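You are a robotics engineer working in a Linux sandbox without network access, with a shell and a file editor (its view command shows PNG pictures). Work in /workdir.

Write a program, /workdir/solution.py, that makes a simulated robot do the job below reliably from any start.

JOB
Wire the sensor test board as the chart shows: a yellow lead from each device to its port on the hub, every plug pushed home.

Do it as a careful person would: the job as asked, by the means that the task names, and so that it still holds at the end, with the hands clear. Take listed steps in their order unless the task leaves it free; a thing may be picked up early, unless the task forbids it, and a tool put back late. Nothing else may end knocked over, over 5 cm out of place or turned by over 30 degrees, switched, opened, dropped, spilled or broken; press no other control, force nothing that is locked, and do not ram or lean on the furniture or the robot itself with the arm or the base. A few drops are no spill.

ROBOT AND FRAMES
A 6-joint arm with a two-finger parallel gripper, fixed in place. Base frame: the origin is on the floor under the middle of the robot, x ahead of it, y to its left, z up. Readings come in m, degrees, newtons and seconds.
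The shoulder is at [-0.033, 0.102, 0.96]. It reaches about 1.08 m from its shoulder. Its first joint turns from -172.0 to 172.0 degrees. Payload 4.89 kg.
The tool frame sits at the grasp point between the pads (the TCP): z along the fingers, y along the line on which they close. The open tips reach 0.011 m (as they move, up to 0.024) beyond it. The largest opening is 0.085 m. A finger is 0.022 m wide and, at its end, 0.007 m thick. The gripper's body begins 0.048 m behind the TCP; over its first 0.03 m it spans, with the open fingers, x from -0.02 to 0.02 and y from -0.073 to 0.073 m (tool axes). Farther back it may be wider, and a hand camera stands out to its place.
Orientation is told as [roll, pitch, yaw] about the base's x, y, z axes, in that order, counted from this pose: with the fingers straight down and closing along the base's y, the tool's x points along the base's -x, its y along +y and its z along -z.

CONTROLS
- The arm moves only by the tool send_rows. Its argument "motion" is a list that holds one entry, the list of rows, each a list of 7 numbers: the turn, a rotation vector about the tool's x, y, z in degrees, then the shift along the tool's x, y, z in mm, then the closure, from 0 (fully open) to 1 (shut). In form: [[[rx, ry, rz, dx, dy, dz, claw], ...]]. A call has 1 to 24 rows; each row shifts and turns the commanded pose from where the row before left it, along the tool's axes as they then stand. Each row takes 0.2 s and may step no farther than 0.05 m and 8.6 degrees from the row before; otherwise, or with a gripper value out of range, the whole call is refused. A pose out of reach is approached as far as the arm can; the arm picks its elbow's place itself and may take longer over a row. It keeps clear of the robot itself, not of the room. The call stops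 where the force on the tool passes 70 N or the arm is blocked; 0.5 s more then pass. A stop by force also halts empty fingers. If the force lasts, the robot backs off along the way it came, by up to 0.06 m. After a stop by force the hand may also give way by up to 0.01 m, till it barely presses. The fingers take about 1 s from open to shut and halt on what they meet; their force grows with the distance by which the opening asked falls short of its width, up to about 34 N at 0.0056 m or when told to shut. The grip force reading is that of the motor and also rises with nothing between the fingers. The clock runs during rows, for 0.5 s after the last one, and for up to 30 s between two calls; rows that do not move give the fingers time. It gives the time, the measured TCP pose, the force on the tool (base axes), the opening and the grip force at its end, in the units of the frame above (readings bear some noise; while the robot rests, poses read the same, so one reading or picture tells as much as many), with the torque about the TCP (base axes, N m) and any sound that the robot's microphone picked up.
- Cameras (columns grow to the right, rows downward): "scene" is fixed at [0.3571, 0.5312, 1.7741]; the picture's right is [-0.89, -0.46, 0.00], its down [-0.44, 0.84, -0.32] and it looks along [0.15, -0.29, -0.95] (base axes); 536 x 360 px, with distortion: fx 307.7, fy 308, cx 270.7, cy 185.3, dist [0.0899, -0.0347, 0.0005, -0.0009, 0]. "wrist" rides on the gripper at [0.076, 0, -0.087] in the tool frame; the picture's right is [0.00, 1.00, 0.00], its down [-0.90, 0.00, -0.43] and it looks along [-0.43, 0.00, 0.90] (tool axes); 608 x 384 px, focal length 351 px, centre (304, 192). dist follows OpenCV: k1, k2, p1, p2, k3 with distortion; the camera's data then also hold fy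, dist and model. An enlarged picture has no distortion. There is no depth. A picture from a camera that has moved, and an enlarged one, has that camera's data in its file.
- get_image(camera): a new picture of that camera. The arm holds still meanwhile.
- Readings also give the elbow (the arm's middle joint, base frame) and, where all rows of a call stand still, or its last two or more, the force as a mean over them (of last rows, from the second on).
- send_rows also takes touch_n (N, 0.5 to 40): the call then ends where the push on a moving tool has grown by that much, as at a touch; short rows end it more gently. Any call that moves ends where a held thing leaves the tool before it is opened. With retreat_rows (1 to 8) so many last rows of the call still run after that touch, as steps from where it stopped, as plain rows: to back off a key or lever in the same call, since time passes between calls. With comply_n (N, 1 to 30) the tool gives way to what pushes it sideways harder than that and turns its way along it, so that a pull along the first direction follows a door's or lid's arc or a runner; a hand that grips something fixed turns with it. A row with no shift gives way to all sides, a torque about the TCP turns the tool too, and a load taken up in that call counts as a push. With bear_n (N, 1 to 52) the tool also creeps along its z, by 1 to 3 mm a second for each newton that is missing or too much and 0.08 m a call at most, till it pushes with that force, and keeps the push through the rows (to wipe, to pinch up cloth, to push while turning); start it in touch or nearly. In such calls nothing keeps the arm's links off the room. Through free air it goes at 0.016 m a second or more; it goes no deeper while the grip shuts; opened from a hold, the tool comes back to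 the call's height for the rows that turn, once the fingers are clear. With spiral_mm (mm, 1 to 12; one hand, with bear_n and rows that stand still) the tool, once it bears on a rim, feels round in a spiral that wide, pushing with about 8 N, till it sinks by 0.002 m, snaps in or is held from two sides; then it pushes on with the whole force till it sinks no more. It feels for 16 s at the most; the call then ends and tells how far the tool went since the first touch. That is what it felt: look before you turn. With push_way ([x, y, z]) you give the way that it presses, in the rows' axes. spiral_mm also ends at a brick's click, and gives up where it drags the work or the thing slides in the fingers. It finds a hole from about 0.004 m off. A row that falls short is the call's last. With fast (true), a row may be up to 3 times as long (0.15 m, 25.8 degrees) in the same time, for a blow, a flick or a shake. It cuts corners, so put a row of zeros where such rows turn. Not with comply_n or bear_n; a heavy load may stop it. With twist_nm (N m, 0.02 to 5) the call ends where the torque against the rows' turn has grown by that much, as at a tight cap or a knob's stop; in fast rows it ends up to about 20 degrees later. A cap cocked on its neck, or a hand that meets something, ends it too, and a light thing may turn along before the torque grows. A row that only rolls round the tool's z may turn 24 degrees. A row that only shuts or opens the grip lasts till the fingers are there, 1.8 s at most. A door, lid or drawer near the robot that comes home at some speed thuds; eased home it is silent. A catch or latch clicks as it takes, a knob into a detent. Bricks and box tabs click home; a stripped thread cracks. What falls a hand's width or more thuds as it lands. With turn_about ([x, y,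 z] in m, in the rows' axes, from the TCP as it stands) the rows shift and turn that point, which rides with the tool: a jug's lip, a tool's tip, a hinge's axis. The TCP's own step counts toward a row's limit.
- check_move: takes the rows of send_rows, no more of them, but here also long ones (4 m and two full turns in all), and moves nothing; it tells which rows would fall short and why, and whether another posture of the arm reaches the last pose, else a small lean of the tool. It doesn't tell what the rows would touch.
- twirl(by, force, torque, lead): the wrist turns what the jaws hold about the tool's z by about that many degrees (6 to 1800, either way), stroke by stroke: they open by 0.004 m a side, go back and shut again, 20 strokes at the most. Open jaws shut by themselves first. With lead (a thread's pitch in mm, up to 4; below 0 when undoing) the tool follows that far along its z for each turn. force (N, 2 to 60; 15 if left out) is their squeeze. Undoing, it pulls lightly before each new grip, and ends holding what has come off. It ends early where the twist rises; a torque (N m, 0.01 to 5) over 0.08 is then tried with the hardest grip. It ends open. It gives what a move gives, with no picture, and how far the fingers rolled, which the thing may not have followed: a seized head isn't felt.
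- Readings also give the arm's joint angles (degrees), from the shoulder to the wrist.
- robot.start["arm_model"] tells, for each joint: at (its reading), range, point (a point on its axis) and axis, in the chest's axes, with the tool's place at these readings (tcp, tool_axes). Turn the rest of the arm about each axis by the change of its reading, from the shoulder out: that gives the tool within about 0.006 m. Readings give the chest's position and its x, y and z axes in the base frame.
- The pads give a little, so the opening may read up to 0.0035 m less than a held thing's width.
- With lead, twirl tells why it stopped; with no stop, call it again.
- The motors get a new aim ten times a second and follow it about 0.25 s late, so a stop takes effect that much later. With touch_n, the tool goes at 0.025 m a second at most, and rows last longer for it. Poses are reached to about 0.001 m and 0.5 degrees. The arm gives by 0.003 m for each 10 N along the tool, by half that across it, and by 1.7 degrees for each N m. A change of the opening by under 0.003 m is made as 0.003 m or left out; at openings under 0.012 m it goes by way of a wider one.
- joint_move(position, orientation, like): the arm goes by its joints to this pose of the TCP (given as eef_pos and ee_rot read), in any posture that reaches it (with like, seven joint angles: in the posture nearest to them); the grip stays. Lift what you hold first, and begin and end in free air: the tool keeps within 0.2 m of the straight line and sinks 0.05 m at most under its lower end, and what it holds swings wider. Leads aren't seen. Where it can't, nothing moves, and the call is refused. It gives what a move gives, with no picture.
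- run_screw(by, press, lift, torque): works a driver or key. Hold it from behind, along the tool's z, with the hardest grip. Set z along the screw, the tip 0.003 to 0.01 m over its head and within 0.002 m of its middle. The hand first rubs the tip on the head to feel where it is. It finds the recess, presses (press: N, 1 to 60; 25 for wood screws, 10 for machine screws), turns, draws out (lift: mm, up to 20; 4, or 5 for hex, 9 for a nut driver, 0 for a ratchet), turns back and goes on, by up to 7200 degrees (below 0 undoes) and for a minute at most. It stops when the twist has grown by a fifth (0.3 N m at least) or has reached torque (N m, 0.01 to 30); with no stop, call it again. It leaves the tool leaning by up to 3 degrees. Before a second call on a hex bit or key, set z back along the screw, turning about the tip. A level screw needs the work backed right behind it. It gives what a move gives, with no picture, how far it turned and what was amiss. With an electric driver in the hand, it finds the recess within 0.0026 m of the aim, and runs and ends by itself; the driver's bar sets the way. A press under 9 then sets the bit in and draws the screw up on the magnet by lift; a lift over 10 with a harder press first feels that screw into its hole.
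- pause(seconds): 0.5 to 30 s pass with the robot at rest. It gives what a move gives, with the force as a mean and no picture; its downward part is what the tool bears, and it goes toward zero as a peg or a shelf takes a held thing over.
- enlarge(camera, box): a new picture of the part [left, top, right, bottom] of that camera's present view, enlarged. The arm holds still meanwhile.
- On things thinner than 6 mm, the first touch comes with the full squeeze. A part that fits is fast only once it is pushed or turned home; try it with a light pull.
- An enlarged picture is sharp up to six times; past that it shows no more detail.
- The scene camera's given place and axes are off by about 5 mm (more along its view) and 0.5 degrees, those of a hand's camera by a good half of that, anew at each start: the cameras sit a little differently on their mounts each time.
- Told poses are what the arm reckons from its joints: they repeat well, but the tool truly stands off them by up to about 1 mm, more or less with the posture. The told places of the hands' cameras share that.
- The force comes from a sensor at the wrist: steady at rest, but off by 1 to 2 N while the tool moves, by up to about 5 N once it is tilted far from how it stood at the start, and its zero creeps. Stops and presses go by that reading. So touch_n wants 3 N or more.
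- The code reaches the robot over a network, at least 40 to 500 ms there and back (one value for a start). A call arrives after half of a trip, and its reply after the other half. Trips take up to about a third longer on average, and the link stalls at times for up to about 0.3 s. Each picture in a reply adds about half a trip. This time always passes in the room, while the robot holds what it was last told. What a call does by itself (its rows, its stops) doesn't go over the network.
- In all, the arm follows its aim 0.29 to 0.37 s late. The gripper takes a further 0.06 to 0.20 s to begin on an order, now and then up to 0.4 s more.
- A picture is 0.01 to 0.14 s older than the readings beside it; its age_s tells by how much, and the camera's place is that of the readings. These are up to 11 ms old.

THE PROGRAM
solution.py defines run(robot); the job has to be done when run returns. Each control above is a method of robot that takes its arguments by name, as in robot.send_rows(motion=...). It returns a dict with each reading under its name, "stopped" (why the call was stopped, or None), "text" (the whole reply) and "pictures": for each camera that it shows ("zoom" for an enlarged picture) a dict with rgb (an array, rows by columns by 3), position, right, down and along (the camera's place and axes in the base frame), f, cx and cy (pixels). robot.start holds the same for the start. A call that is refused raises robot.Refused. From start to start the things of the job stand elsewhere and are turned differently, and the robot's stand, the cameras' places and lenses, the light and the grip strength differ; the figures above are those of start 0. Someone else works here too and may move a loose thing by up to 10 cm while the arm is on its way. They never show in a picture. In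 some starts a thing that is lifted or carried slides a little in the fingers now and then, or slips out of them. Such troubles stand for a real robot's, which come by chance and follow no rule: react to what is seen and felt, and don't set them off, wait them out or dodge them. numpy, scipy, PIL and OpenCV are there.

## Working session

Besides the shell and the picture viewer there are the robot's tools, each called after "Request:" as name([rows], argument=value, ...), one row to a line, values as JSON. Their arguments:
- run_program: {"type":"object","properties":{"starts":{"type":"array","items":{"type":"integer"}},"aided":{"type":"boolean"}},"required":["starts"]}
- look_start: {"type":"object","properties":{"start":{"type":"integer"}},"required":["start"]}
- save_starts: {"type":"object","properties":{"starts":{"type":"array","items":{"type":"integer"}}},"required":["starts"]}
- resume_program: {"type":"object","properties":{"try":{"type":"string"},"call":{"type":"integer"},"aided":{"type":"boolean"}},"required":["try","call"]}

Start 0 reads:
time_s: 0.0
eef_pos: [0.321, 0.4208, 1.0627]
ee_rot: [0.0, 0.0, 0.1]
contact_force: [0.0, 0.0, 0.0]
ft_torque: [0.0, 0.0, 0.0]
grip_width: 0.0852
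grip_force: 0.1
joint angles: [42.5, -0.9, 0.0, 102.7, 101.8, 90.0, 42.4]
elbow: [0.0499, 0.0001, 1.3849]
chest position: [0.0, 0.0001, 0.9599]
chest axes: [[1.0, 0.0, 0.0], [0.0, 1.0, 0.0], [0.0, 0.0, 1.0]]
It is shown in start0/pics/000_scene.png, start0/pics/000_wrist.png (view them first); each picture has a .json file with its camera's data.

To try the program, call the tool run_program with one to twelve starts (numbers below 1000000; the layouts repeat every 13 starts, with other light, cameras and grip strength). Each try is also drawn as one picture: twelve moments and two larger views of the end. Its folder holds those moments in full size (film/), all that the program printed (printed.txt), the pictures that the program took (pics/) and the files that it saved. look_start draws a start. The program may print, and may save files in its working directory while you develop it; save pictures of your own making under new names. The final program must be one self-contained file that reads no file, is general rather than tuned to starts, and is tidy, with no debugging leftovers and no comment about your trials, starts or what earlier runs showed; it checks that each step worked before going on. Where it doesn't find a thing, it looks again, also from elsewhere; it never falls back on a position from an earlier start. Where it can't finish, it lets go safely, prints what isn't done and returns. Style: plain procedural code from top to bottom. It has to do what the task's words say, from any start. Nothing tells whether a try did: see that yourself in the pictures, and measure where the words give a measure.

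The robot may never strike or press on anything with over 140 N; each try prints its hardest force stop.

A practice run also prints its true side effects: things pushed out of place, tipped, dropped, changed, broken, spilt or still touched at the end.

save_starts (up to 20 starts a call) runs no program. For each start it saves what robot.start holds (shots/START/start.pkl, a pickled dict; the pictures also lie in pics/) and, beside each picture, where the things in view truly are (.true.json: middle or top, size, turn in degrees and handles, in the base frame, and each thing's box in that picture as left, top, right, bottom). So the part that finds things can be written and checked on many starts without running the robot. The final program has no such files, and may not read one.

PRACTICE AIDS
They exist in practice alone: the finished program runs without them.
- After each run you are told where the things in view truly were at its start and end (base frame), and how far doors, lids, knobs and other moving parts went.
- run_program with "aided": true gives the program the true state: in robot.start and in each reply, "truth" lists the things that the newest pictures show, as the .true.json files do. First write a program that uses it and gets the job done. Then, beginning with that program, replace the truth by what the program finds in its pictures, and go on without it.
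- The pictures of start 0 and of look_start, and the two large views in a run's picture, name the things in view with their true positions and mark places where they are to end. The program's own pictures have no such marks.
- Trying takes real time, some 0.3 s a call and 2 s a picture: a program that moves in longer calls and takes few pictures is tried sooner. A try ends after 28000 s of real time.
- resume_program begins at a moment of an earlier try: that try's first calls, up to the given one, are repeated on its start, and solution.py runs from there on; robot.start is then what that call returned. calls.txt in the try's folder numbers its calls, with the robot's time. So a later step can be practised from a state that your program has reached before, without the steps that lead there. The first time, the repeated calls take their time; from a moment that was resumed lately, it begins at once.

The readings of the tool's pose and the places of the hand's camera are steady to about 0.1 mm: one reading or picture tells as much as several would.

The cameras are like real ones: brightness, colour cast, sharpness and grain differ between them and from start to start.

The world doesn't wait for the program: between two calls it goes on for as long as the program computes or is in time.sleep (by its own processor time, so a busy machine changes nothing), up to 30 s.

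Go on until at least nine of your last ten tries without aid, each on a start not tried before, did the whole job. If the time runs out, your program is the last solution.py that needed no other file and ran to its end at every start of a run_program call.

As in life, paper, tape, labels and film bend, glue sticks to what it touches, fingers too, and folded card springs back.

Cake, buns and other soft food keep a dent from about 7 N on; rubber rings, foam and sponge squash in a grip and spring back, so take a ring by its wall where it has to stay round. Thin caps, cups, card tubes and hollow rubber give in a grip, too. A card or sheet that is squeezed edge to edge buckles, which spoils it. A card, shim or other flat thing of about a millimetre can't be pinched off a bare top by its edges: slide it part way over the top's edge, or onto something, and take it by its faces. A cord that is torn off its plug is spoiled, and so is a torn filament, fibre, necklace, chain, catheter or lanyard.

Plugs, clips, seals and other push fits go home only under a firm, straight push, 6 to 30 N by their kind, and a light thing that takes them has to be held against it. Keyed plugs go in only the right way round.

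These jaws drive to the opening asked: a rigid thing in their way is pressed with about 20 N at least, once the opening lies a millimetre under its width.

```bash
cd /workdir; ls -laR . | head -50; cat start0/pics/*.json; nproc; free -g
```

```text
.:
total 16
drwxr-xr-x  4 agent agent 4096 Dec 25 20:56 .
drwxr-xr-x 22 root  root  4096 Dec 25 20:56 ..
drwxr-xr-x  2 agent agent 4096 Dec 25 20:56 pics
drwxr-xr-x  3 agent agent 4096 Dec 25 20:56 start0

./pics:
total 8
drwxr-xr-x 2 agent agent 4096 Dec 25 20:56 .
drwxr-xr-x 4 agent agent 4096 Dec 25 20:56 ..

./start0:
total 12
drwxr-xr-x 3 agent agent 4096 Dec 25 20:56 .
drwxr-xr-x 4 agent agent 4096 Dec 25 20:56 ..
drwxr-xr-x 2 agent agent 4096 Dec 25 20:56 pics

./start0/pics:
total 668
drwxr-xr-x 2 agent agent   4096 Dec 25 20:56 .
drwxr-xr-x 3 agent agent   4096 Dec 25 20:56 ..
-rw-r--r-- 1 agent agent    278 Jan  1  1970 000_scene.json
-rw-r--r-- 1 agent agent 332463 Jan  1  1970 000_scene.png
-rw-r--r-- 1 agent agent    191 Jan  1  1970 000_wrist.json
-rw-r--r-- 1 agent agent 329344 Jan  1  1970 000_wrist.png
{"position": [0.3571, 0.5312, 1.7741], "right": [-0.8863, -0.4632, 0.0], "down": [-0.4385, 0.8391, -0.3219], "along": [0.1491, -0.2853, -0.9468], "f": 307.7, "cx": 270.7, "cy": 185.3, "fy": 308.0, "dist": [0.0899, -0.0347, 0.0005, -0.0009, 0], "model": "radial", "age_s": 0.064}{"position": [0.244, 0.4201, 1.1494], "right": [-0.0015, 1.0, 0.0003], "down": [0.903, 0.0012, 0.4296], "along": [0.4296, 0.0009, -0.903], "f": 350.8, "cx": 304.0, "cy": 192.0, "age_s": 0.05}2
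               total        used        free      shared  buff/cache   available
Mem:               3           0           3           0           0           3
Swap:              0           0           0
```

View /workdir/start0/pics/000_scene.png

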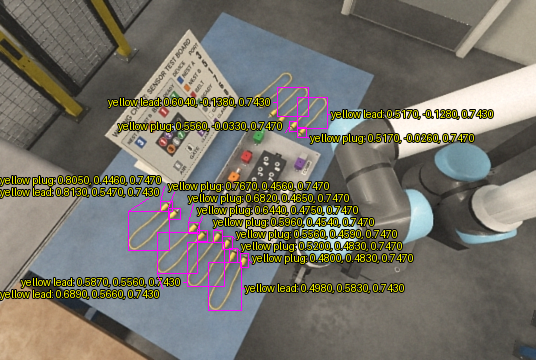

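View /workdir/start0/pics/000_wrist.png

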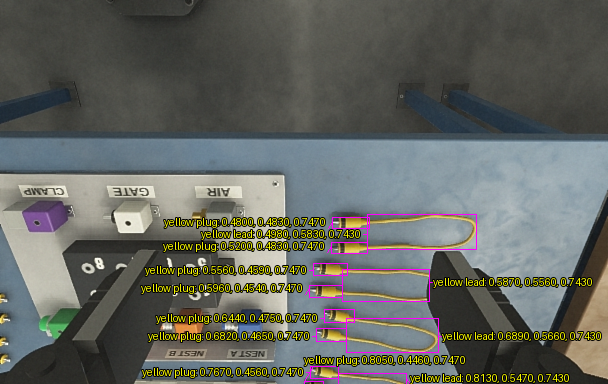

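Request:
save_starts(starts=[0,1,2,3,4,5,6,7,8,9,10,11,12])

```text
shots/0: start.pkl, pics/000_scene.true.json, pics/000_wrist.true.json
shots/1: start.pkl, pics/000_scene.true.json, pics/000_wrist.true.json
shots/2: start.pkl, pics/000_scene.true.json, pics/000_wrist.true.json
shots/3: start.pkl, pics/000_scene.true.json, pics/000_wrist.true.json
shots/4: start.pkl, pics/000_scene.true.json, pics/000_wrist.true.json
shots/5: start.pkl, pics/000_scene.true.json, pics/000_wrist.true.json
shots/6: start.pkl, pics/000_scene.true.json, pics/000_wrist.true.json
shots/7: start.pkl, pics/000_scene.true.json, pics/000_wrist.true.json
shots/8: start.pkl, pics/000_scene.true.json, pics/000_wrist.true.json
shots/9: start.pkl, pics/000_scene.true.json, pics/000_wrist.true.json
shots/10: start.pkl, pics/000_scene.true.json, pics/000_wrist.true.json
shots/11: start.pkl, pics/000_scene.true.json, pics/000_wrist.true.json
shots/12: start.pkl, pics/000_scene.true.json, pics/000_wrist.true.json
```

Request:
look_start(start=1)

```text
time_s: 0.0
eef_pos: [0.3519, 0.4599, 1.0961]
ee_rot: [0.0, 0.0, 0.0]
contact_force: [0.0, 0.0, 0.0]
ft_torque: [0.0, 0.0, 0.0]
grip_width: 0.0853
grip_force: 0.2
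joint angles: [43.4, 5.2, 0.0, 91.4, 96.6, 90.0, 43.3]
elbow: [0.0829, 0.0318, 1.383]
chest position: [-0.0, 0.0, 0.9601]
chest axes: [[1.0, 0.0, 0.0], [0.0, 1.0, 0.0], [0.0, 0.0, 1.0]]
pictures: runs/002_start1/pics/000_scene.png, runs/002_start1/pics/000_wrist.png
```

```bash
cd /workdir; ls shots/0 shots/0/pics; cat shots/0/pics/000_scene.true.json; echo; cat shots/0/pics/000_wrist.true.json; python3 -c "
import pickle
d=pickle.load(open('shots/0/start.pkl','rb'))
for k,v in d.items():
    if k!='pictures': print(k,v)
    else:
        for c,p in v.items(): print(c,{a:(b if a!='rgb' else b.shape) for a,b in p.items()})
"; python3 -c "import cv2,scipy,numpy,PIL,sys;print(cv2.__version__,scipy.__version__,numpy.__version__,PIL.__version__,sys.version)"; pip list 2>/dev/null; fc-list | head
```

```text
shots/0:
pics
start.pkl

shots/0/pics:
000_scene.json
000_scene.png
000_scene.true.json
000_wrist.json
000_wrist.png
000_wrist.true.json
{"time_s": 0.0, "things": [{"name": "yellow lead", "centre": [0.498, 0.583, 0.743], "corners": [[0.514, 0.642, 0.742], [0.483, 0.646, 0.742], [0.48, 0.504, 0.747], [0.52, 0.505, 0.747]], "top_z": 0.747, "box": [208, 262, 241, 310]}, {"name": "yellow plug", "centre": [0.48, 0.483, 0.747], "size": [0.014, 0.014, 0.048], "yaw": 8.0, "tilt": 90, "foot_top_z": [0.74, 0.754], "box": [240, 253, 248, 267]}, {"name": "yellow plug", "centre": [0.52, 0.483, 0.747], "size": [0.014, 0.014, 0.048], "yaw": 172.0, "tilt": 90, "foot_top_z": [0.74, 0.754], "box": [229, 248, 237, 262]}, {"name": "yellow lead", "centre": [0.587, 0.556, 0.743], "corners": [[0.58, 0.621, 0.742], [0.559, 0.48, 0.747], [0.598, 0.476, 0.747], [0.61, 0.613, 0.742]], "top_z": 0.747, "box": [187, 242, 224, 286]}, {"name": "yellow plug", "centre": [0.556, 0.459, 0.747], "size": [0.014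, 0.014, 0.048], "yaw": 0.0, "tilt": 90, "foot_top_z": [0.74, 0.754], "box": [222, 236, 232, 249]}, {"name": "yellow plug", "centre": [0.596, 0.454, 0.747], "size": [0.014, 0.014, 0.048], "yaw": 165.0, "tilt": 90, "foot_top_z": [0.74, 0.754], "box": [213, 230, 222, 242]}, {"name": "yellow lead", "centre": [0.689, 0.566, 0.743], "corners": [[0.692, 0.632, 0.742], [0.649, 0.496, 0.747], [0.688, 0.486, 0.747], [0.721, 0.619, 0.742]], "top_z": 0.747, "box": [157, 232, 197, 273]}, {"name": "yellow plug", "centre": [0.644, 0.475, 0.747], "size": [0.014, 0.014, 0.048], "yaw": -9.0, "tilt": 90, "foot_top_z": [0.74, 0.754], "box": [197, 230, 207, 241]}, {"name": "yellow plug", "centre": [0.682, 0.465, 0.747], "size": [0.014, 0.014, 0.048], "yaw": 156.0, "tilt": 90, "foot_top_z": [0.74, 0.754], "box": [188, 222, 199, 233]}, {"name": "yellow lead", "centre": [0.813, 0.547, 0.743], "corners": [[0.816, 0.612, 0.742], [0.773, 0.477, 0.747], [0.811, 0.466, 0.747], [0.845, 0.599, 0.742]], "top_z": 0.747, "box": [128, 211, 169, 250]}, {"name": "yellow plug", "centre": [0.767, 0.456, 0.747], "size": [0.014, 0.014, 0.048], "yaw": -9.0, "tilt": 90, "foot_top_z": [0.74, 0.754], "box": [168, 208, 180, 219]}, {"name": "yellow plug", "centre": [0.805, 0.446, 0.747], "size": [0.014, 0.014, 0.048], "yaw": 155.0, "tilt": 90, "foot_top_z": [0.74, 0.754], "box": [160, 201, 172, 211]}, {"name": "yellow lead", "centre": [0.517, -0.128, 0.743], "corners": [[0.512, -0.047, 0.747], [0.489, -0.187, 0.742], [0.516, -0.198, 0.742], [0.552, -0.055, 0.747]], "top_z": 0.747, "box": [297, 97, 327, 128]}, {"name": "yellow plug", "centre": [0.517, -0.026, 0.747], "size": [0.014, 0.014, 0.048], "yaw": -3.0, "tilt": 90, "foot_top_z": [0.74, 0.754], "box": [297, 127, 306, 137]}, {"name": "yellow plug", "centre": [0.556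, -0.033, 0.747], "size": [0.014, 0.014, 0.048], "yaw": 155.0, "tilt": 90, "foot_top_z": [0.74, 0.754], "box": [289, 121, 297, 131]}, {"name": "yellow lead", "centre": [0.604, -0.138, 0.743], "corners": [[0.604, -0.056, 0.747], [0.574, -0.195, 0.742], [0.6, -0.208, 0.742], [0.643, -0.066, 0.747]], "top_z": 0.747, "box": [277, 87, 308, 116]}]}
{"time_s": 0.0, "things": [{"name": "yellow lead", "centre": [0.498, 0.583, 0.743], "corners": [[0.514, 0.642, 0.742], [0.483, 0.646, 0.742], [0.48, 0.504, 0.747], [0.52, 0.505, 0.747]], "top_z": 0.747, "box": [367, 214, 476, 249]}, {"name": "yellow plug", "centre": [0.48, 0.483, 0.747], "size": [0.014, 0.014, 0.048], "yaw": 8.0, "tilt": 90, "foot_top_z": [0.74, 0.754], "box": [332, 217, 369, 228]}, {"name": "yellow plug", "centre": [0.52, 0.483, 0.747], "size": [0.014, 0.014, 0.048], "yaw": 172.0, "tilt": 90, "foot_top_z": [0.74, 0.754], "box": [331, 242, 367, 253]}, {"name": "yellow lead", "centre": [0.587, 0.556, 0.743], "corners": [[0.58, 0.621, 0.742], [0.559, 0.48, 0.747], [0.598, 0.476, 0.747], [0.61, 0.613, 0.742]], "top_z": 0.747, "box": [342, 269, 429, 301]}, {"name": "yellow plug", "centre": [0.556, 0.459, 0.747], "size": [0.014, 0.014, 0.048], "yaw": 0.0, "tilt": 90, "foot_top_z": [0.74, 0.754], "box": [313, 263, 347, 275]}, {"name": "yellow plug", "centre": [0.596, 0.454, 0.747], "size": [0.014, 0.014, 0.048], "yaw": 165.0, "tilt": 90, "foot_top_z": [0.74, 0.754], "box": [309, 285, 342, 297]}, {"name": "yellow lead", "centre": [0.689, 0.566, 0.743], "corners": [[0.692, 0.632, 0.742], [0.649, 0.496, 0.747], [0.688, 0.486, 0.747], [0.721, 0.619, 0.742]], "top_z": 0.747, "box": [346, 318, 438, 352]}, {"name": "yellow plug", "centre": [0.644, 0.475, 0.747], "size": [0.014, 0.014, 0.048], "yaw": -9.0, "tilt": 90, "foot_top_z":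 [0.74, 0.754], "box": [324, 309, 354, 322]}, {"name": "yellow plug", "centre": [0.682, 0.465, 0.747], "size": [0.014, 0.014, 0.048], "yaw": 156.0, "tilt": 90, "foot_top_z": [0.74, 0.754], "box": [316, 328, 346, 341]}, {"name": "yellow lead", "centre": [0.813, 0.547, 0.743], "corners": [[0.816, 0.612, 0.742], [0.773, 0.477, 0.747], [0.811, 0.466, 0.747], [0.845, 0.599, 0.742]], "top_z": 0.747, "box": [338, 373, 406, 384]}, {"name": "yellow plug", "centre": [0.767, 0.456, 0.747], "size": [0.014, 0.014, 0.048], "yaw": -9.0, "tilt": 90, "foot_top_z": [0.74, 0.754], "box": [310, 366, 338, 378]}, {"name": "yellow plug", "centre": [0.805, 0.446, 0.747], "size": [0.014, 0.014, 0.048], "yaw": 155.0, "tilt": 90, "foot_top_z": [0.74, 0.754], "box": [304, 381, 323, 384]}, {"name": "yellow lead", "centre": [0.517, -0.128, 0.743], "corners": [[0.512, -0.047, 0.747], [0.489, -0.187, 0.742], [0.516, -0.198, 0.742], [0.552, -0.055, 0.747]], "top_z": 0.747}, {"name": "yellow plug", "centre": [0.517, -0.026, 0.747], "size": [0.014, 0.014, 0.048], "yaw": -3.0, "tilt": 90, "foot_top_z": [0.74, 0.754]}, {"name": "yellow plug", "centre": [0.556, -0.033, 0.747], "size": [0.014, 0.014, 0.048], "yaw": 155.0, "tilt": 90, "foot_top_z": [0.74, 0.754]}, {"name": "yellow lead", "centre": [0.604, -0.138, 0.743], "corners": [[0.604, -0.056, 0.747], [0.574, -0.195, 0.742], [0.6, -0.208, 0.742], [0.643, -0.066, 0.747]], "top_z": 0.747}]}stopped None
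text time_s: 0.0
eef_pos: [0.321, 0.4208, 1.0627]
ee_rot: [0.0, 0.0, 0.1]
contact_force: [0.0, 0.0, 0.0]
ft_torque: [0.0, 0.0, 0.0]
grip_width: 0.0852
grip_force: 0.1
joint angles: [42.5, -0.9, 0.0, 102.7, 101.8, 90.0, 42.4]
elbow: [0.0499, 0.0001, 1.3849]
chest position: [0.0, 0.0001, 0.9599]
chest axes: [[1.0, 0.0, 0.0], [0.0, 1.0, 0.0], [0.0, 0.0, 1.0]]
time_s 0.0
eef_pos [0.321, 0.4208, 1.0627]
ee_rot [0.0, 0.0, 0.1]
contact_force [0.0, 0.0, 0.0]
ft_torque [0.0, 0.0, 0.0]
grip_width 0.0852
grip_force 0.1
joint angles [42.5, -0.9, 0.0, 102.7, 101.8, 90.0, 42.4]
elbow [0.0499, 0.0001, 1.3849]
chest position [0.0, 0.0001, 0.9599]
chest axes [[1.0, 0.0, 0.0], [0.0, 1.0, 0.0], [0.0, 0.0, 1.0]]
scene {'position': array([0.3571, 0.5312, 1.7741]), 'right': array([-0.8863, -0.4632,  0.    ]), 'down': array([-0.4385,  0.8391, -0.3219]), 'along': array([ 0.1491, -0.2853, -0.9468]), 'f': 307.7, 'cx': 270.7, 'cy': 185.3, 'fy': 308.0, 'dist': array([ 0.0899, -0.0347,  0.0005, -0.0009,  0.    ]), 'model': 'radial', 'age_s': 0.064, 'rgb': (360, 536, 3)}
wrist {'position': array([0.244 , 0.4201, 1.1494]), 'right': array([-1.5e-03,  1.0e+00,  3.0e-04]), 'down': array([0.903 , 0.0012, 0.4296]), 'along': array([ 4.296e-01,  9.000e-04, -9.030e-01]), 'f': 350.8, 'cx': 304.0, 'cy': 192.0, 'age_s': 0.05, 'rgb': (384, 608, 3)}
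arm_model {'at': [42.48, -0.94, 0.0, 102.74, 101.78, 89.97, 42.41], 'range': [[-170.0, 170.0], [-95.0, 112.0], [0.0, 0.0], [2.0, 164.0], [-66.0, 273.0], [-170.0, 170.0], [-175.0, 175.0]], 'point': [[0.06, 0.0, 0.0], [-0.0332, 0.1018, 0.0], [-0.0332, 0.1018, 0.0], [0.0501, 0.0005, 0.4249], [0.3332, 0.2596, 0.3447], [0.2474, 0.3533, 0.3447], [0.3211, 0.4208, 0.2447]], 'axis': [[0.0, 0.0, 1.0], [-0.6753, 0.7376, 0.0], [0.0, 0.0, 0.0], [-0.6753, 0.7376, 0.0], [0.6753, -0.7376, 0.0], [-0.7376, -0.6753, 0.0005], [-0.0006, 0.0, -1.0]], 'slides': [False, False, False, False, False, False, False], 'tcp': [0.321, 0.4208, 0.1027], 'tool_axes': [[-1.0, -0.0011, 0.0006], [-0.0011, 1.0, 0.0], [-0.0006, 0.0, -1.0]]}
4.12.0 1.16.1 2.3.5 12.3.0 3.13.15 (main, Aug  5 2026, 12:25:43) [GCC 15.3.0]bash: fc-list: command not found
```

```bash
cd /workdir; mkdir -p v; python3 -c "
from PIL import Image
ims=[Image.open(f'shots/{i}/pics/000_scene.png') for i in range(13)]
W=Image.new('RGB',(536*3,360*3))
for i in range(9): W.paste(ims[i].resize((536,360)),(536*(i%3),360*(i//3)))
W.save('v/scenes.png')
print([i.size for i in ims])
ims=[Image.open(f'shots/{i}/pics/000_wrist.png') for i in range(13)]
W=Image.new('RGB',(608*3,384*3))
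for i in range(9): W.paste(ims[i].resize((608,384)),(608*(i%3),384*(i//3)))
W.save('v/wrists.png')
print([i.size for i in ims])
"
```

```text
[(536, 360), (536, 360), (536, 360), (536, 360), (536, 360), (536, 360), (536, 360), (536, 360), (536, 360), (536, 360), (536, 360), (536, 360), (536, 360)]
[(608, 384), (608, 384), (608, 384), (608, 384), (608, 384), (608, 384), (608, 384), (608, 384), (608, 384), (608, 384), (608, 384), (608, 384), (608, 384)]
```

View /workdir/v/scenes.png

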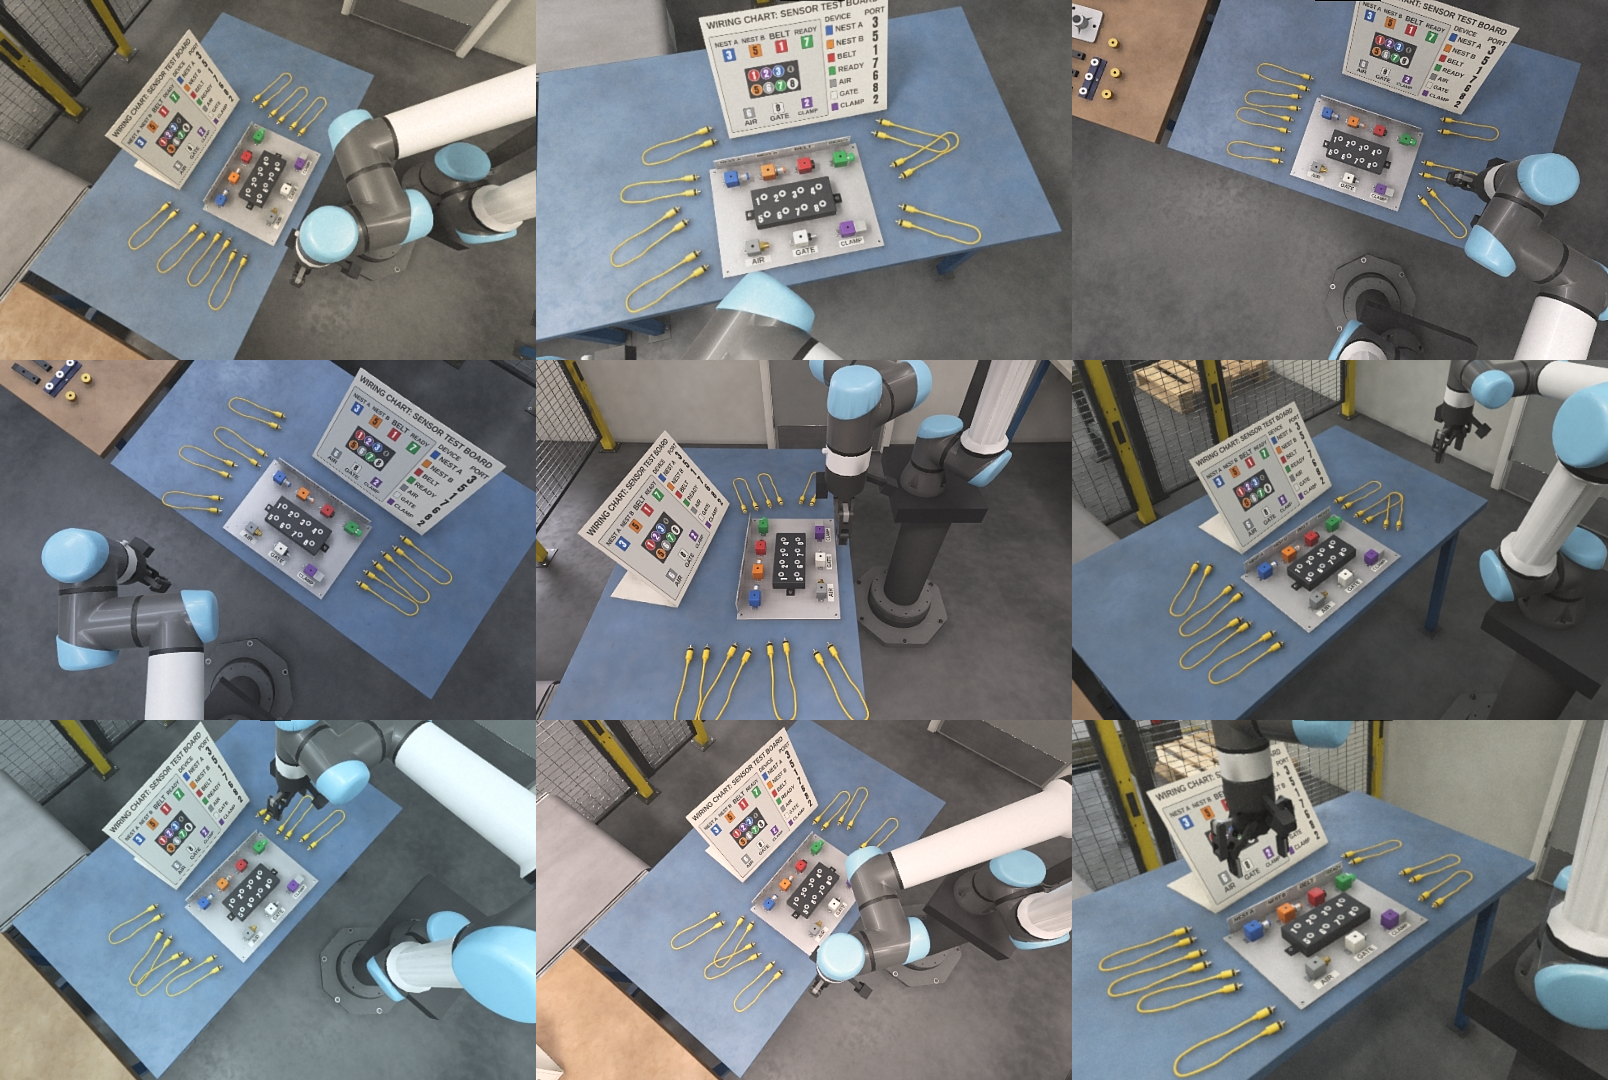

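View /workdir/v/wrists.png

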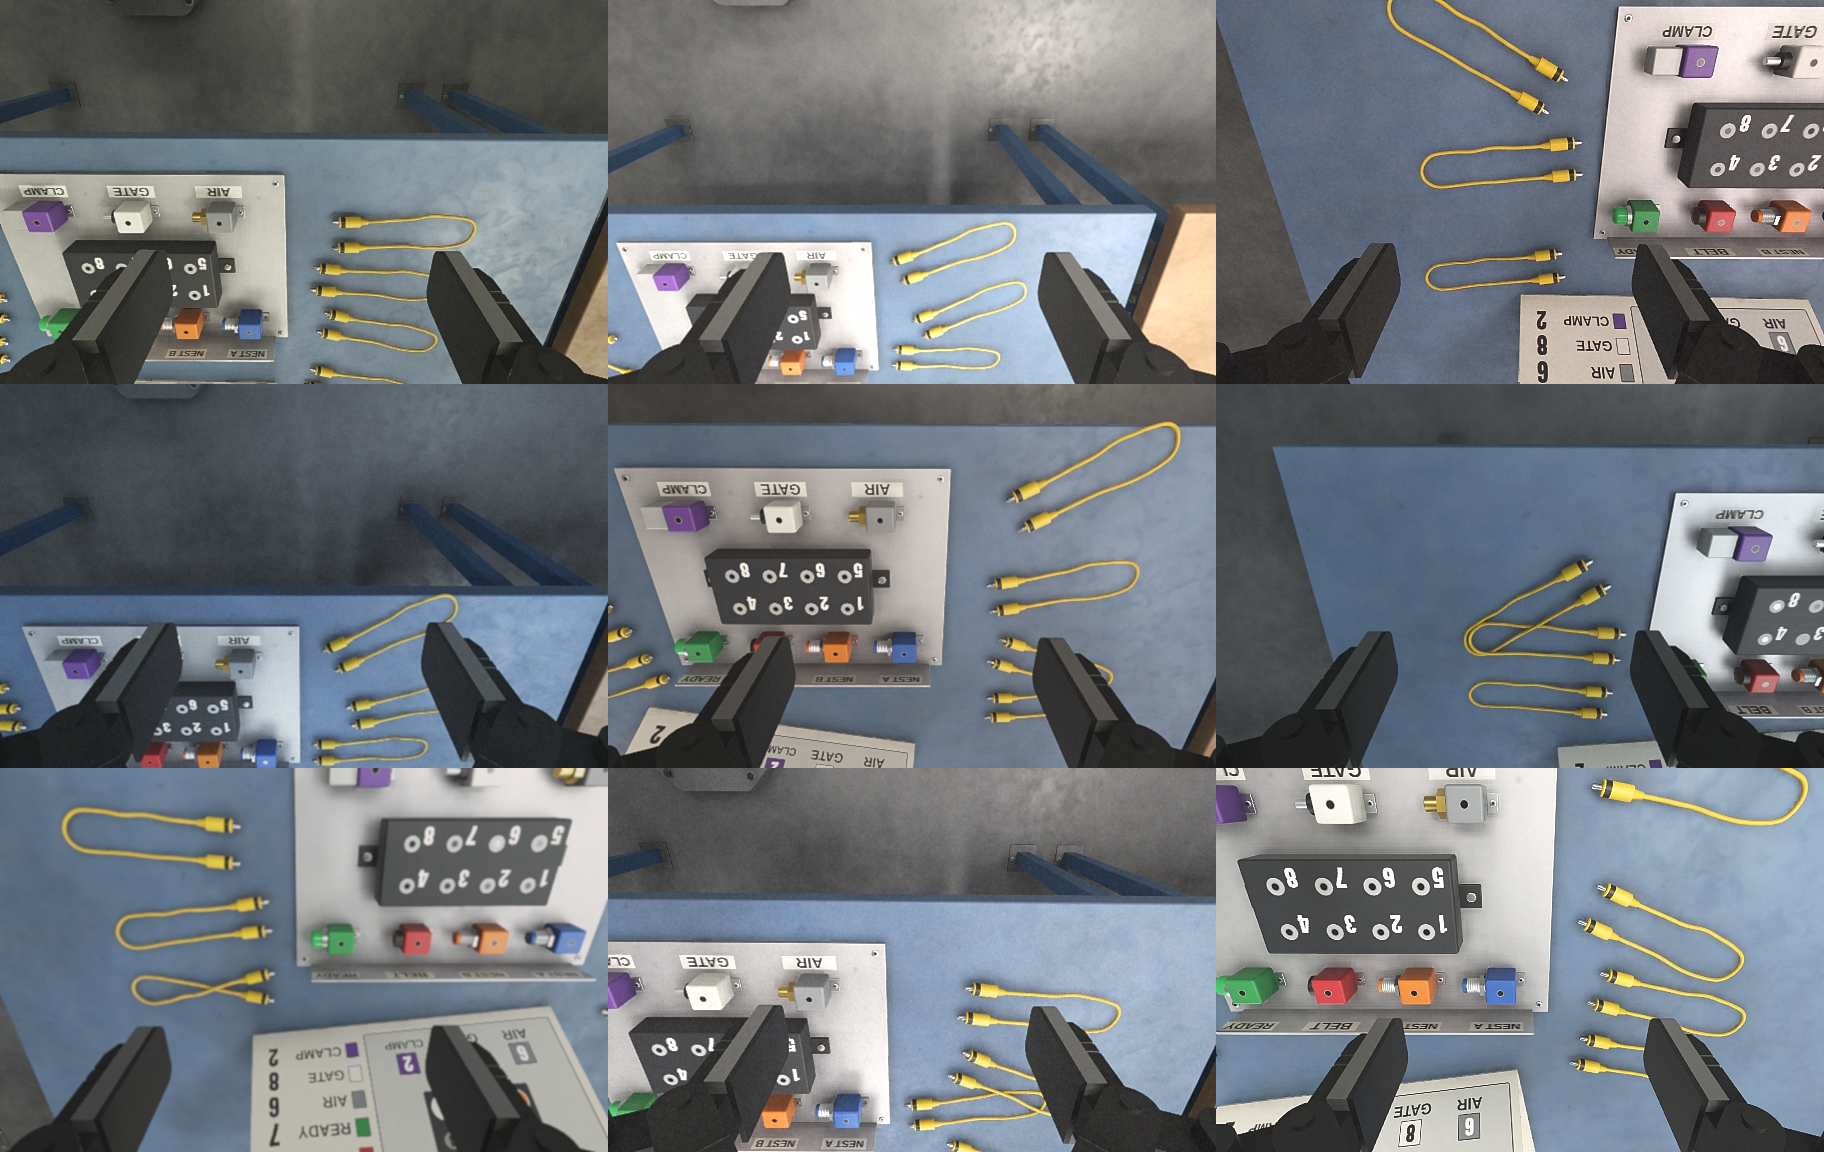

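```bash
cd /workdir; python3 -c "
from PIL import Image
ims=[Image.open(f'shots/{i}/pics/000_scene.png') for i in range(9,13)]
W=Image.new('RGB',(804*2,540*2))
for i in range(4): W.paste(ims[i].resize((804,540),Image.LANCZOS),(804*(i%2),540*(i//2)))
W.save('v/scenes.png')
"
python3 - <<'E'
import json,pickle,numpy as np
for i in range(13):
    d=pickle.load(open(f'shots/{i}/start.pkl','rb'))
    print(i,d['eef_pos'],d['ee_rot'],d['joint angles'],d['chest position'],d['chest axes'], d['pictures']['scene']['position'], d['pictures']['scene']['f'],d['pictures']['wrist']['f'], d['pictures']['scene'].get('model'),d['pictures']['wrist'].get('dist'))
    t={}
    for c in ('scene','wrist'):
        for th in json.load(open(f'shots/{i}/pics/000_{c}.true.json'))['things']:
            t[(th['name'],tuple(th['centre']))]=th
    print('  ',set(k[0] for k in t))
    print('  ',[(k[1],v['yaw']) for k,v in t.items() if k[0]=='yellow plug'])
E
```

```text
0 [0.321, 0.4208, 1.0627] [0.0, 0.0, 0.1] [42.5, -0.9, 0.0, 102.7, 101.8, 90.0, 42.4] [0.0, 0.0001, 0.9599] [[1.0, 0.0, 0.0], [0.0, 1.0, 0.0], [0.0, 0.0, 1.0]] [0.3571 0.5312 1.7741] 307.7 350.8 radial None
   {'yellow lead', 'yellow plug'}
   [((0.48, 0.483, 0.747), 8.0), ((0.52, 0.483, 0.747), 172.0), ((0.556, 0.459, 0.747), 0.0), ((0.596, 0.454, 0.747), 165.0), ((0.644, 0.475, 0.747), -9.0), ((0.682, 0.465, 0.747), 156.0), ((0.767, 0.456, 0.747), -9.0), ((0.805, 0.446, 0.747), 155.0), ((0.517, -0.026, 0.747), -3.0), ((0.556, -0.033, 0.747), 155.0)]
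1 [0.3519, 0.4599, 1.0961] [0.0, 0.0, 0.0] [43.4, 5.2, 0.0, 91.4, 96.6, 90.0, 43.3] [-0.0, 0.0, 0.9601] [[1.0, 0.0, 0.0], [0.0, 1.0, 0.0], [0.0, 0.0, 1.0]] [0.3265 0.2561 1.7508] 440.8 350.8 radial None
   {'yellow lead', 'yellow plug'}
   [((0.592, 0.446, 0.747), 29.0), ((0.629, 0.461, 0.747), -167.0), ((0.709, 0.479, 0.747), 32.0), ((0.745, 0.496, 0.747), -163.0), ((0.914, 0.388, 0.747), 17.0), ((0.953, 0.396, 0.747), -178.0), ((0.786, 0.447, 0.747), 3.0), ((0.826, 0.444, 0.747), 167.0), ((0.606, -0.039, 0.747), -20.0), ((0.641, -0.058, 0.747), 138.0)]
2 [0.5593, 0.0236, 1.05] [-0.1, 0.0, 0.0] [-12.8, 0.1, 0.0, 103.7, 103.8, 90.1, -12.8] [-0.0001, 0.0001, 0.96] [[1.0, 0.0, 0.0], [0.0, 1.0, 0.0], [0.0, 0.0, 1.0]] [0.4167 0.2913 1.819 ] 324.5 350.8 radial None
   {'yellow lead', 'yellow plug'}
   [((0.494, 0.554, 0.747), 17.0), ((0.533, 0.561, 0.747), -179.0), ((0.599, 0.563, 0.747), 11.0), ((0.639, 0.567, 0.747), 176.0), ((0.68, 0.556, 0.747), 19.0), ((0.719, 0.565, 0.747), -177.0), ((0.754, 0.549, 0.747), 8.0), ((0.794, 0.55, 0.747), 173.0), ((0.525, 0.055, 0.747), -21.0), ((0.561, 0.036, 0.747), 137.0)]
3 [0.3219, 0.4031, 1.0556] [0.0, 0.0, 0.1] [40.8, -2.8, 0.0, 105.6, 102.8, 90.0, 40.7] [-0.0001, -0.0, 0.96] [[1.0, 0.0, 0.0], [0.0, 1.0, 0.0], [0.0, 0.0, 1.0]] [0.432  0.1399 1.8259] 355.0 350.8 radial None
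   {'yellow lead', 'yellow plug'}
   [((0.545, 0.45, 0.747), 36.0), ((0.58, 0.469, 0.747), -160.0), ((0.657, 0.491, 0.747), 20.0), ((0.696, 0.5, 0.747), -176.0), ((0.743, 0.44, 0.747), 8.0), ((0.783, 0.441, 0.747), 173.0), ((0.88, 0.461, 0.747), 20.0), ((0.919, 0.47, 0.747), -176.0), ((0.624, -0.055, 0.747), 12.0), ((0.664, -0.053, 0.747), 169.0)]
4 [0.3855, 0.4557, 1.0617] [0.0, 0.0, 0.0] [40.6, 8.0, 0.0, 93.3, 101.3, 90.0, 40.6] [-0.0001, 0.0, 0.96] [[1.0, 0.0, 0.0], [0.0, 1.0, 0.0], [0.0, 0.0, 1.0]] [0.4511 0.9786 1.5893] 355.8 350.8 radial None
   {'yellow lead', 'yellow plug'}
   [((0.39, 0.585, 0.747), 34.0), ((0.426, 0.603, 0.747), -162.0), ((0.506, 0.575, 0.747), 17.0), ((0.545, 0.582, 0.747), -179.0), ((0.601, 0.598, 0.747), -14.0), ((0.638, 0.585, 0.747), 149.0), ((0.7, 0.592, 0.747), 9.0), ((0.74, 0.593, 0.747), 174.0), ((0.435, 0.04, 0.747), -6.0), ((0.474, 0.03, 0.747), 152.0)]
5 [0.4659, -0.0933, 1.0222] [0.0, -0.1, 0.2] [-31.8, -11.1, 0.0, 117.9, 106.9, 90.0, -31.9] [-0.0001, -0.0001, 0.9599] [[1.0, 0.0, 0.0], [0.0, 1.0, 0.0], [0.0, 0.0, 1.0]] [-0.081   0.934   1.7561] 487.1 350.8 radial None
   {'yellow lead', 'yellow plug'}
   [((0.493, 0.531, 0.747), -2.0), ((0.533, 0.525, 0.747), 162.0), ((0.597, 0.546, 0.747), 21.0), ((0.626, 0.554, 0.747), 26.0), ((0.688, 0.498, 0.747), 84.0), ((0.727, 0.499, 0.747), 158.0), ((0.827, 0.491, 0.747), 38.0), ((0.861, 0.512, 0.747), -158.0), ((0.553, -0.028, 0.747), 36.0), ((0.585, -0.004, 0.747), -1.0)]
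6 [0.5598, 0.0282, 1.0772] [-0.1, 0.0, 0.0] [-12.3, -0.6, 0.0, 100.2, 99.7, 90.0, -12.2] [-0.0, -0.0, 0.9599] [[1.0, 0.0, 0.0], [0.0, 1.0, 0.0], [0.0, 0.0, 1.0]] [0.2949 0.3782 1.7983] 319.7 350.8 radial None
   {'yellow lead', 'yellow plug'}
   [((0.464, 0.47, 0.747), -9.0), ((0.502, 0.459, 0.747), 151.0), ((0.553, 0.517, 0.747), 162.0), ((0.59, 0.527, 0.747), -179.0), ((0.646, 0.513, 0.747), 14.0), ((0.683, 0.518, 0.747), 15.0), ((0.729, 0.48, 0.747), -8.0), ((0.767, 0.47, 0.747), 157.0), ((0.516, -0.061, 0.747), 3.0), ((0.556, -0.065, 0.747), 161.0)]
7 [0.2934, 0.5238, 0.9989] [0.0, 0.0, 0.0] [52.5, 12.1, 0.0, 98.0, 110.1, 90.0, 52.5] [-0.0, 0.0, 0.9599] [[1.0, 0.0, 0.0], [0.0, 1.0, 0.0], [0.0, 0.0, 1.0]] [0.2922 0.6111 1.8063] 313.1 350.8 radial None
   {'yellow lead', 'yellow plug'}
   [((0.421, 0.609, 0.747), -1.0), ((0.46, 0.604, 0.747), 163.0), ((0.52, 0.611, 0.747), 154.0), ((0.557, 0.596, 0.747), 162.0), ((0.6, 0.542, 0.747), 16.0), ((0.639, 0.546, 0.747), 176.0), ((0.687, 0.601, 0.747), -14.0), ((0.725, 0.587, 0.747), 150.0), ((0.466, 0.058, 0.747), 161.0), ((0.555, 0.013, 0.747), 19.0)]
8 [0.4842, 0.3189, 1.0036] [0.0, 0.0, 0.0] [22.3, 6.2, 0.0, 104.2, 110.4, 89.9, 22.2] [0.0001, 0.0, 0.9602] [[1.0, 0.0, 0.0], [0.0, 1.0, 0.0], [0.0, 0.0, 1.0]] [-0.0904  0.6601  1.404 ] 444.5 350.8 radial None
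   {'yellow lead', 'yellow plug'}
   [((0.366, 0.408, 0.747), -3.0), ((0.405, 0.401, 0.747), 161.0), ((0.499, 0.413, 0.747), -18.0), ((0.536, 0.397, 0.747), 147.0), ((0.594, 0.427, 0.747), -10.0), ((0.632, 0.415, 0.747), 154.0), ((0.682, 0.411, 0.747), -7.0), ((0.721, 0.401, 0.747), 157.0), ((0.388, -0.094, 0.747), 12.0), ((0.428, -0.091, 0.747), 170.0)]
9 [0.5541, -0.112, 1.0216] [0.0, 0.0, 0.0] [-28.1, 2.1, 0.0, 105.9, 108.0, 90.0, -28.2] [0.0003, 0.0, 0.9599] [[1.0, 0.0, 0.0], [0.0, 1.0, 0.0], [0.0, 0.0, 1.0]] [0.1542 0.5687 2.1189] 487.1 350.8 radial None
   {'yellow lead', 'yellow plug'}
   [((0.475, 0.532, 0.747), 29.0), ((0.512, 0.547, 0.747), -167.0), ((0.565, 0.553, 0.747), 23.0), ((0.603, 0.54, 0.747), -113.0), ((0.646, 0.51, 0.747), -175.0), ((0.686, 0.515, 0.747), -175.0), ((0.738, 0.559, 0.747), 20.0), ((0.777, 0.568, 0.747), -175.0), ((0.434, -0.016, 0.747), 25.0), ((0.472, -0.004, 0.747), 72.0)]
10 [0.2385, 0.5648, 1.0932] [0.0, 0.0, 0.0] [59.4, 11.8, 0.0, 84.1, 96.0, 90.0, 59.4] [0.0001, -0.0001, 0.96] [[1.0, 0.0, 0.0], [0.0, 1.0, 0.0], [0.0, 0.0, 1.0]] [0.3738 0.176  1.8181] 423.7 350.8 radial None
   {'yellow lead', 'yellow plug'}
   [((0.462, 0.53, 0.747), 28.0), ((0.499, 0.543, 0.747), -168.0), ((0.594, 0.564, 0.747), -8.0), ((0.632, 0.554, 0.747), 156.0), ((0.811, 0.405, 0.747), 38.0), ((0.847, 0.424, 0.747), -166.0), ((0.781, 0.536, 0.747), 32.0), ((0.819, 0.555, 0.747), -164.0), ((0.538, -0.029, 0.747), 9.0), ((0.578, -0.029, 0.747), 167.0)]
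11 [0.5673, 0.1309, 1.0809] [0.0, 0.0, 0.0] [-0.4, 2.7, 0.0, 96.4, 99.0, 90.0, -0.4] [0.0, -0.0, 0.9598] [[1.0, 0.0, 0.0], [0.0, 1.0, 0.0], [0.0, 0.0, 1.0]] [0.351  0.9203 1.4869] 374.9 350.8 radial None
   {'yellow lead', 'yellow plug'}
   [((0.46, 0.464, 0.747), 21.0), ((0.499, 0.474, 0.747), -175.0), ((0.546, 0.466, 0.747), 12.0), ((0.586, 0.47, 0.747), 176.0), ((0.629, 0.491, 0.747), -18.0), ((0.665, 0.474, 0.747), 146.0), ((0.72, 0.493, 0.747), -11.0), ((0.757, 0.481, 0.747), 153.0), ((0.496, -0.064, 0.747), 36.0), ((0.532, -0.046, 0.747), -166.0)]
12 [0.5572, 0.0552, 1.0999] [0.0, 0.0, 0.0] [-9.2, -1.0, 0.0, 97.3, 96.3, 90.0, -9.1] [0.0001, 0.0002, 0.9601] [[1.0, 0.0, 0.0], [0.0, 1.0, 0.0], [0.0, 0.0, 1.0]] [0.1901 0.2531 1.7881] 470.8 350.8 radial None
   {'yellow lead', 'yellow plug'}
   [((0.426, 0.571, 0.747), 14.0), ((0.465, 0.577, 0.747), 179.0), ((0.546, 0.55, 0.747), 19.0), ((0.585, 0.559, 0.747), -176.0), ((0.625, 0.548, 0.747), 12.0), ((0.664, 0.552, 0.747), 176.0), ((0.75, 0.564, 0.747), -2.0), ((0.789, 0.558, 0.747), 162.0), ((0.486, 0.054, 0.747), 4.0), ((0.526, 0.051, 0.747), 162.0)]
```

View /workdir/v/scenes.png

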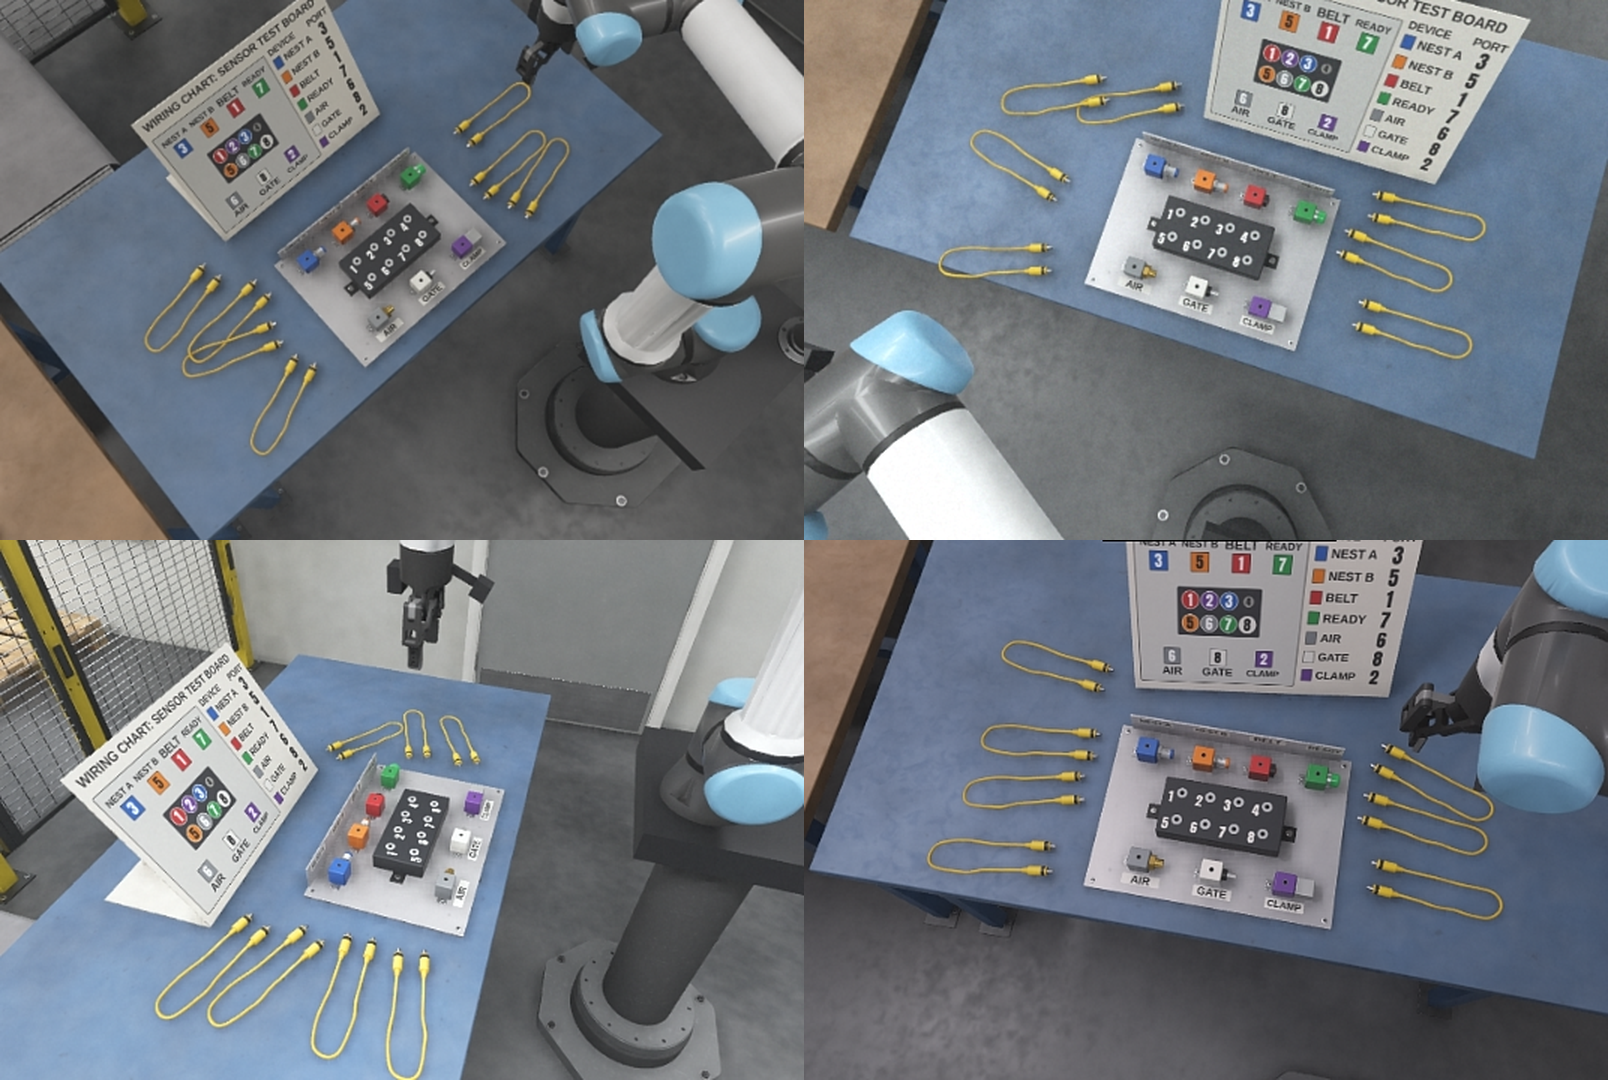

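```bash
cd /workdir; cat > lib.py <<'E'
import numpy as np, pickle, time
from scipy.spatial.transform import Rotation as Rot
from PIL import Image
R0=np.diag([-1.,1,-1])
def pose(r):
    return np.array(r['eef_pos'],float), Rot.from_euler('xyz',r['ee_rot'],degrees=True).as_matrix()@R0
def rpy(R): return Rot.from_matrix(R@R0).as_euler('xyz',degrees=True)
def ori(yaw,pitch=0,roll=0): return Rot.from_euler('xyz',[roll,pitch,yaw],degrees=True).as_matrix()@R0
def rows_to(p0,Ra,p1,Rb,claw,step=0.04,turn=8.0):
    rv=Rot.from_matrix(Ra.T@Rb).as_rotvec()
    n=max(1,int(np.ceil(max(np.linalg.norm(p1-p0)/step,np.degrees(np.linalg.norm(rv))/turn))))
    rows=[];R=Ra
    for i in range(n):
        rows.append([*np.degrees(rv/n),*(R.T@(p1-p0)/n*1000),claw])
        R=R@Rot.from_rotvec(rv/n).as_matrix()
    return [[float(v) for v in r] for r in rows]
class Arm:
    def __init__(s,robot): s.robot=robot; s.r=robot.start; s.claw=0.0; s.n=0
    def go(s,p,R,claw=None,step=0.04,**k):
        if claw is not None: s.claw=claw
        p0,Ra=pose(s.r)
        rows=rows_to(p0,Ra,np.array(p,float),R,s.claw,step)
        t=time.time()
        while rows:
            s.r=s.robot.send_rows(motion=[rows[:24]],**k); rows=rows[24:]
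            if s.r['stopped']: break
        q,Rq=pose(s.r)
        print('go',np.round(p,4),'err mm',np.round((q-p)*1000,1),'deg',np.round(np.degrees(Rot.from_matrix(Rq@R.T).as_rotvec()),2),s.r['stopped'],s.r['contact_force'],s.r['grip_width'],s.r['joint angles'],list(s.r.get('pictures',{})),'t',s.r['time_s'],round(time.time()-t,1))
        return s.r
    def grip(s,claw):
        s.claw=claw; s.r=s.robot.send_rows(motion=[[[0,0,0,0,0,0,claw]]]); print('grip',claw,s.r['grip_width'],s.r['grip_force'],s.r['contact_force'],s.r['time_s']); return s.r
    def save(s,name,r):
        pickle.dump(r,open(name+'.pkl','wb'))
        for c,p in r['pictures'].items(): Image.fromarray(p['rgb']).save(f'{name}_{c}.png')
    def look(s,name,cam='wrist',box=None):
        t=time.time()
        r=s.robot.get_image(camera=cam) if box is None else s.robot.enlarge(camera=cam,box=box)
        s.save(name,r); print('look',name,[(c,p['rgb'].shape,p['f']) for c,p in r['pictures'].items()],round(time.time()-t,1)); return r
E
cat > solution.py <<'E'
import sys,os
sys.path.insert(0,'/workdir')
def run(robot):
    print(os.getcwd(), os.listdir('.'), os.path.exists('/workdir/lib.py'), [m for m in dir(robot) if m[0]!='_'])
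    from lib import Arm,ori,pose
    import numpy as np
    a=Arm(robot)
    print(robot.start.get('truth'))
    r=a.go([0.60,0.24,1.05],ori(0,25.5))
    print(r['text']); print(r.keys())
    r=a.look('a'); print(r['text']); print(r.keys())
    r=a.look('b',box=[152,96,456,288]); print(r['text'])
    a.look('c',box=[0,0,608,384])
    a.look('d',box=[250,150,350,214])
    a.go([0.58,0.46,0.86],ori(0,25.5))
    a.look('e')
    a.look('f',box=[152,96,456,288])
    a.look('g',cam='scene',box=[100,50,350,300])
E
```

```text
(no output)
```

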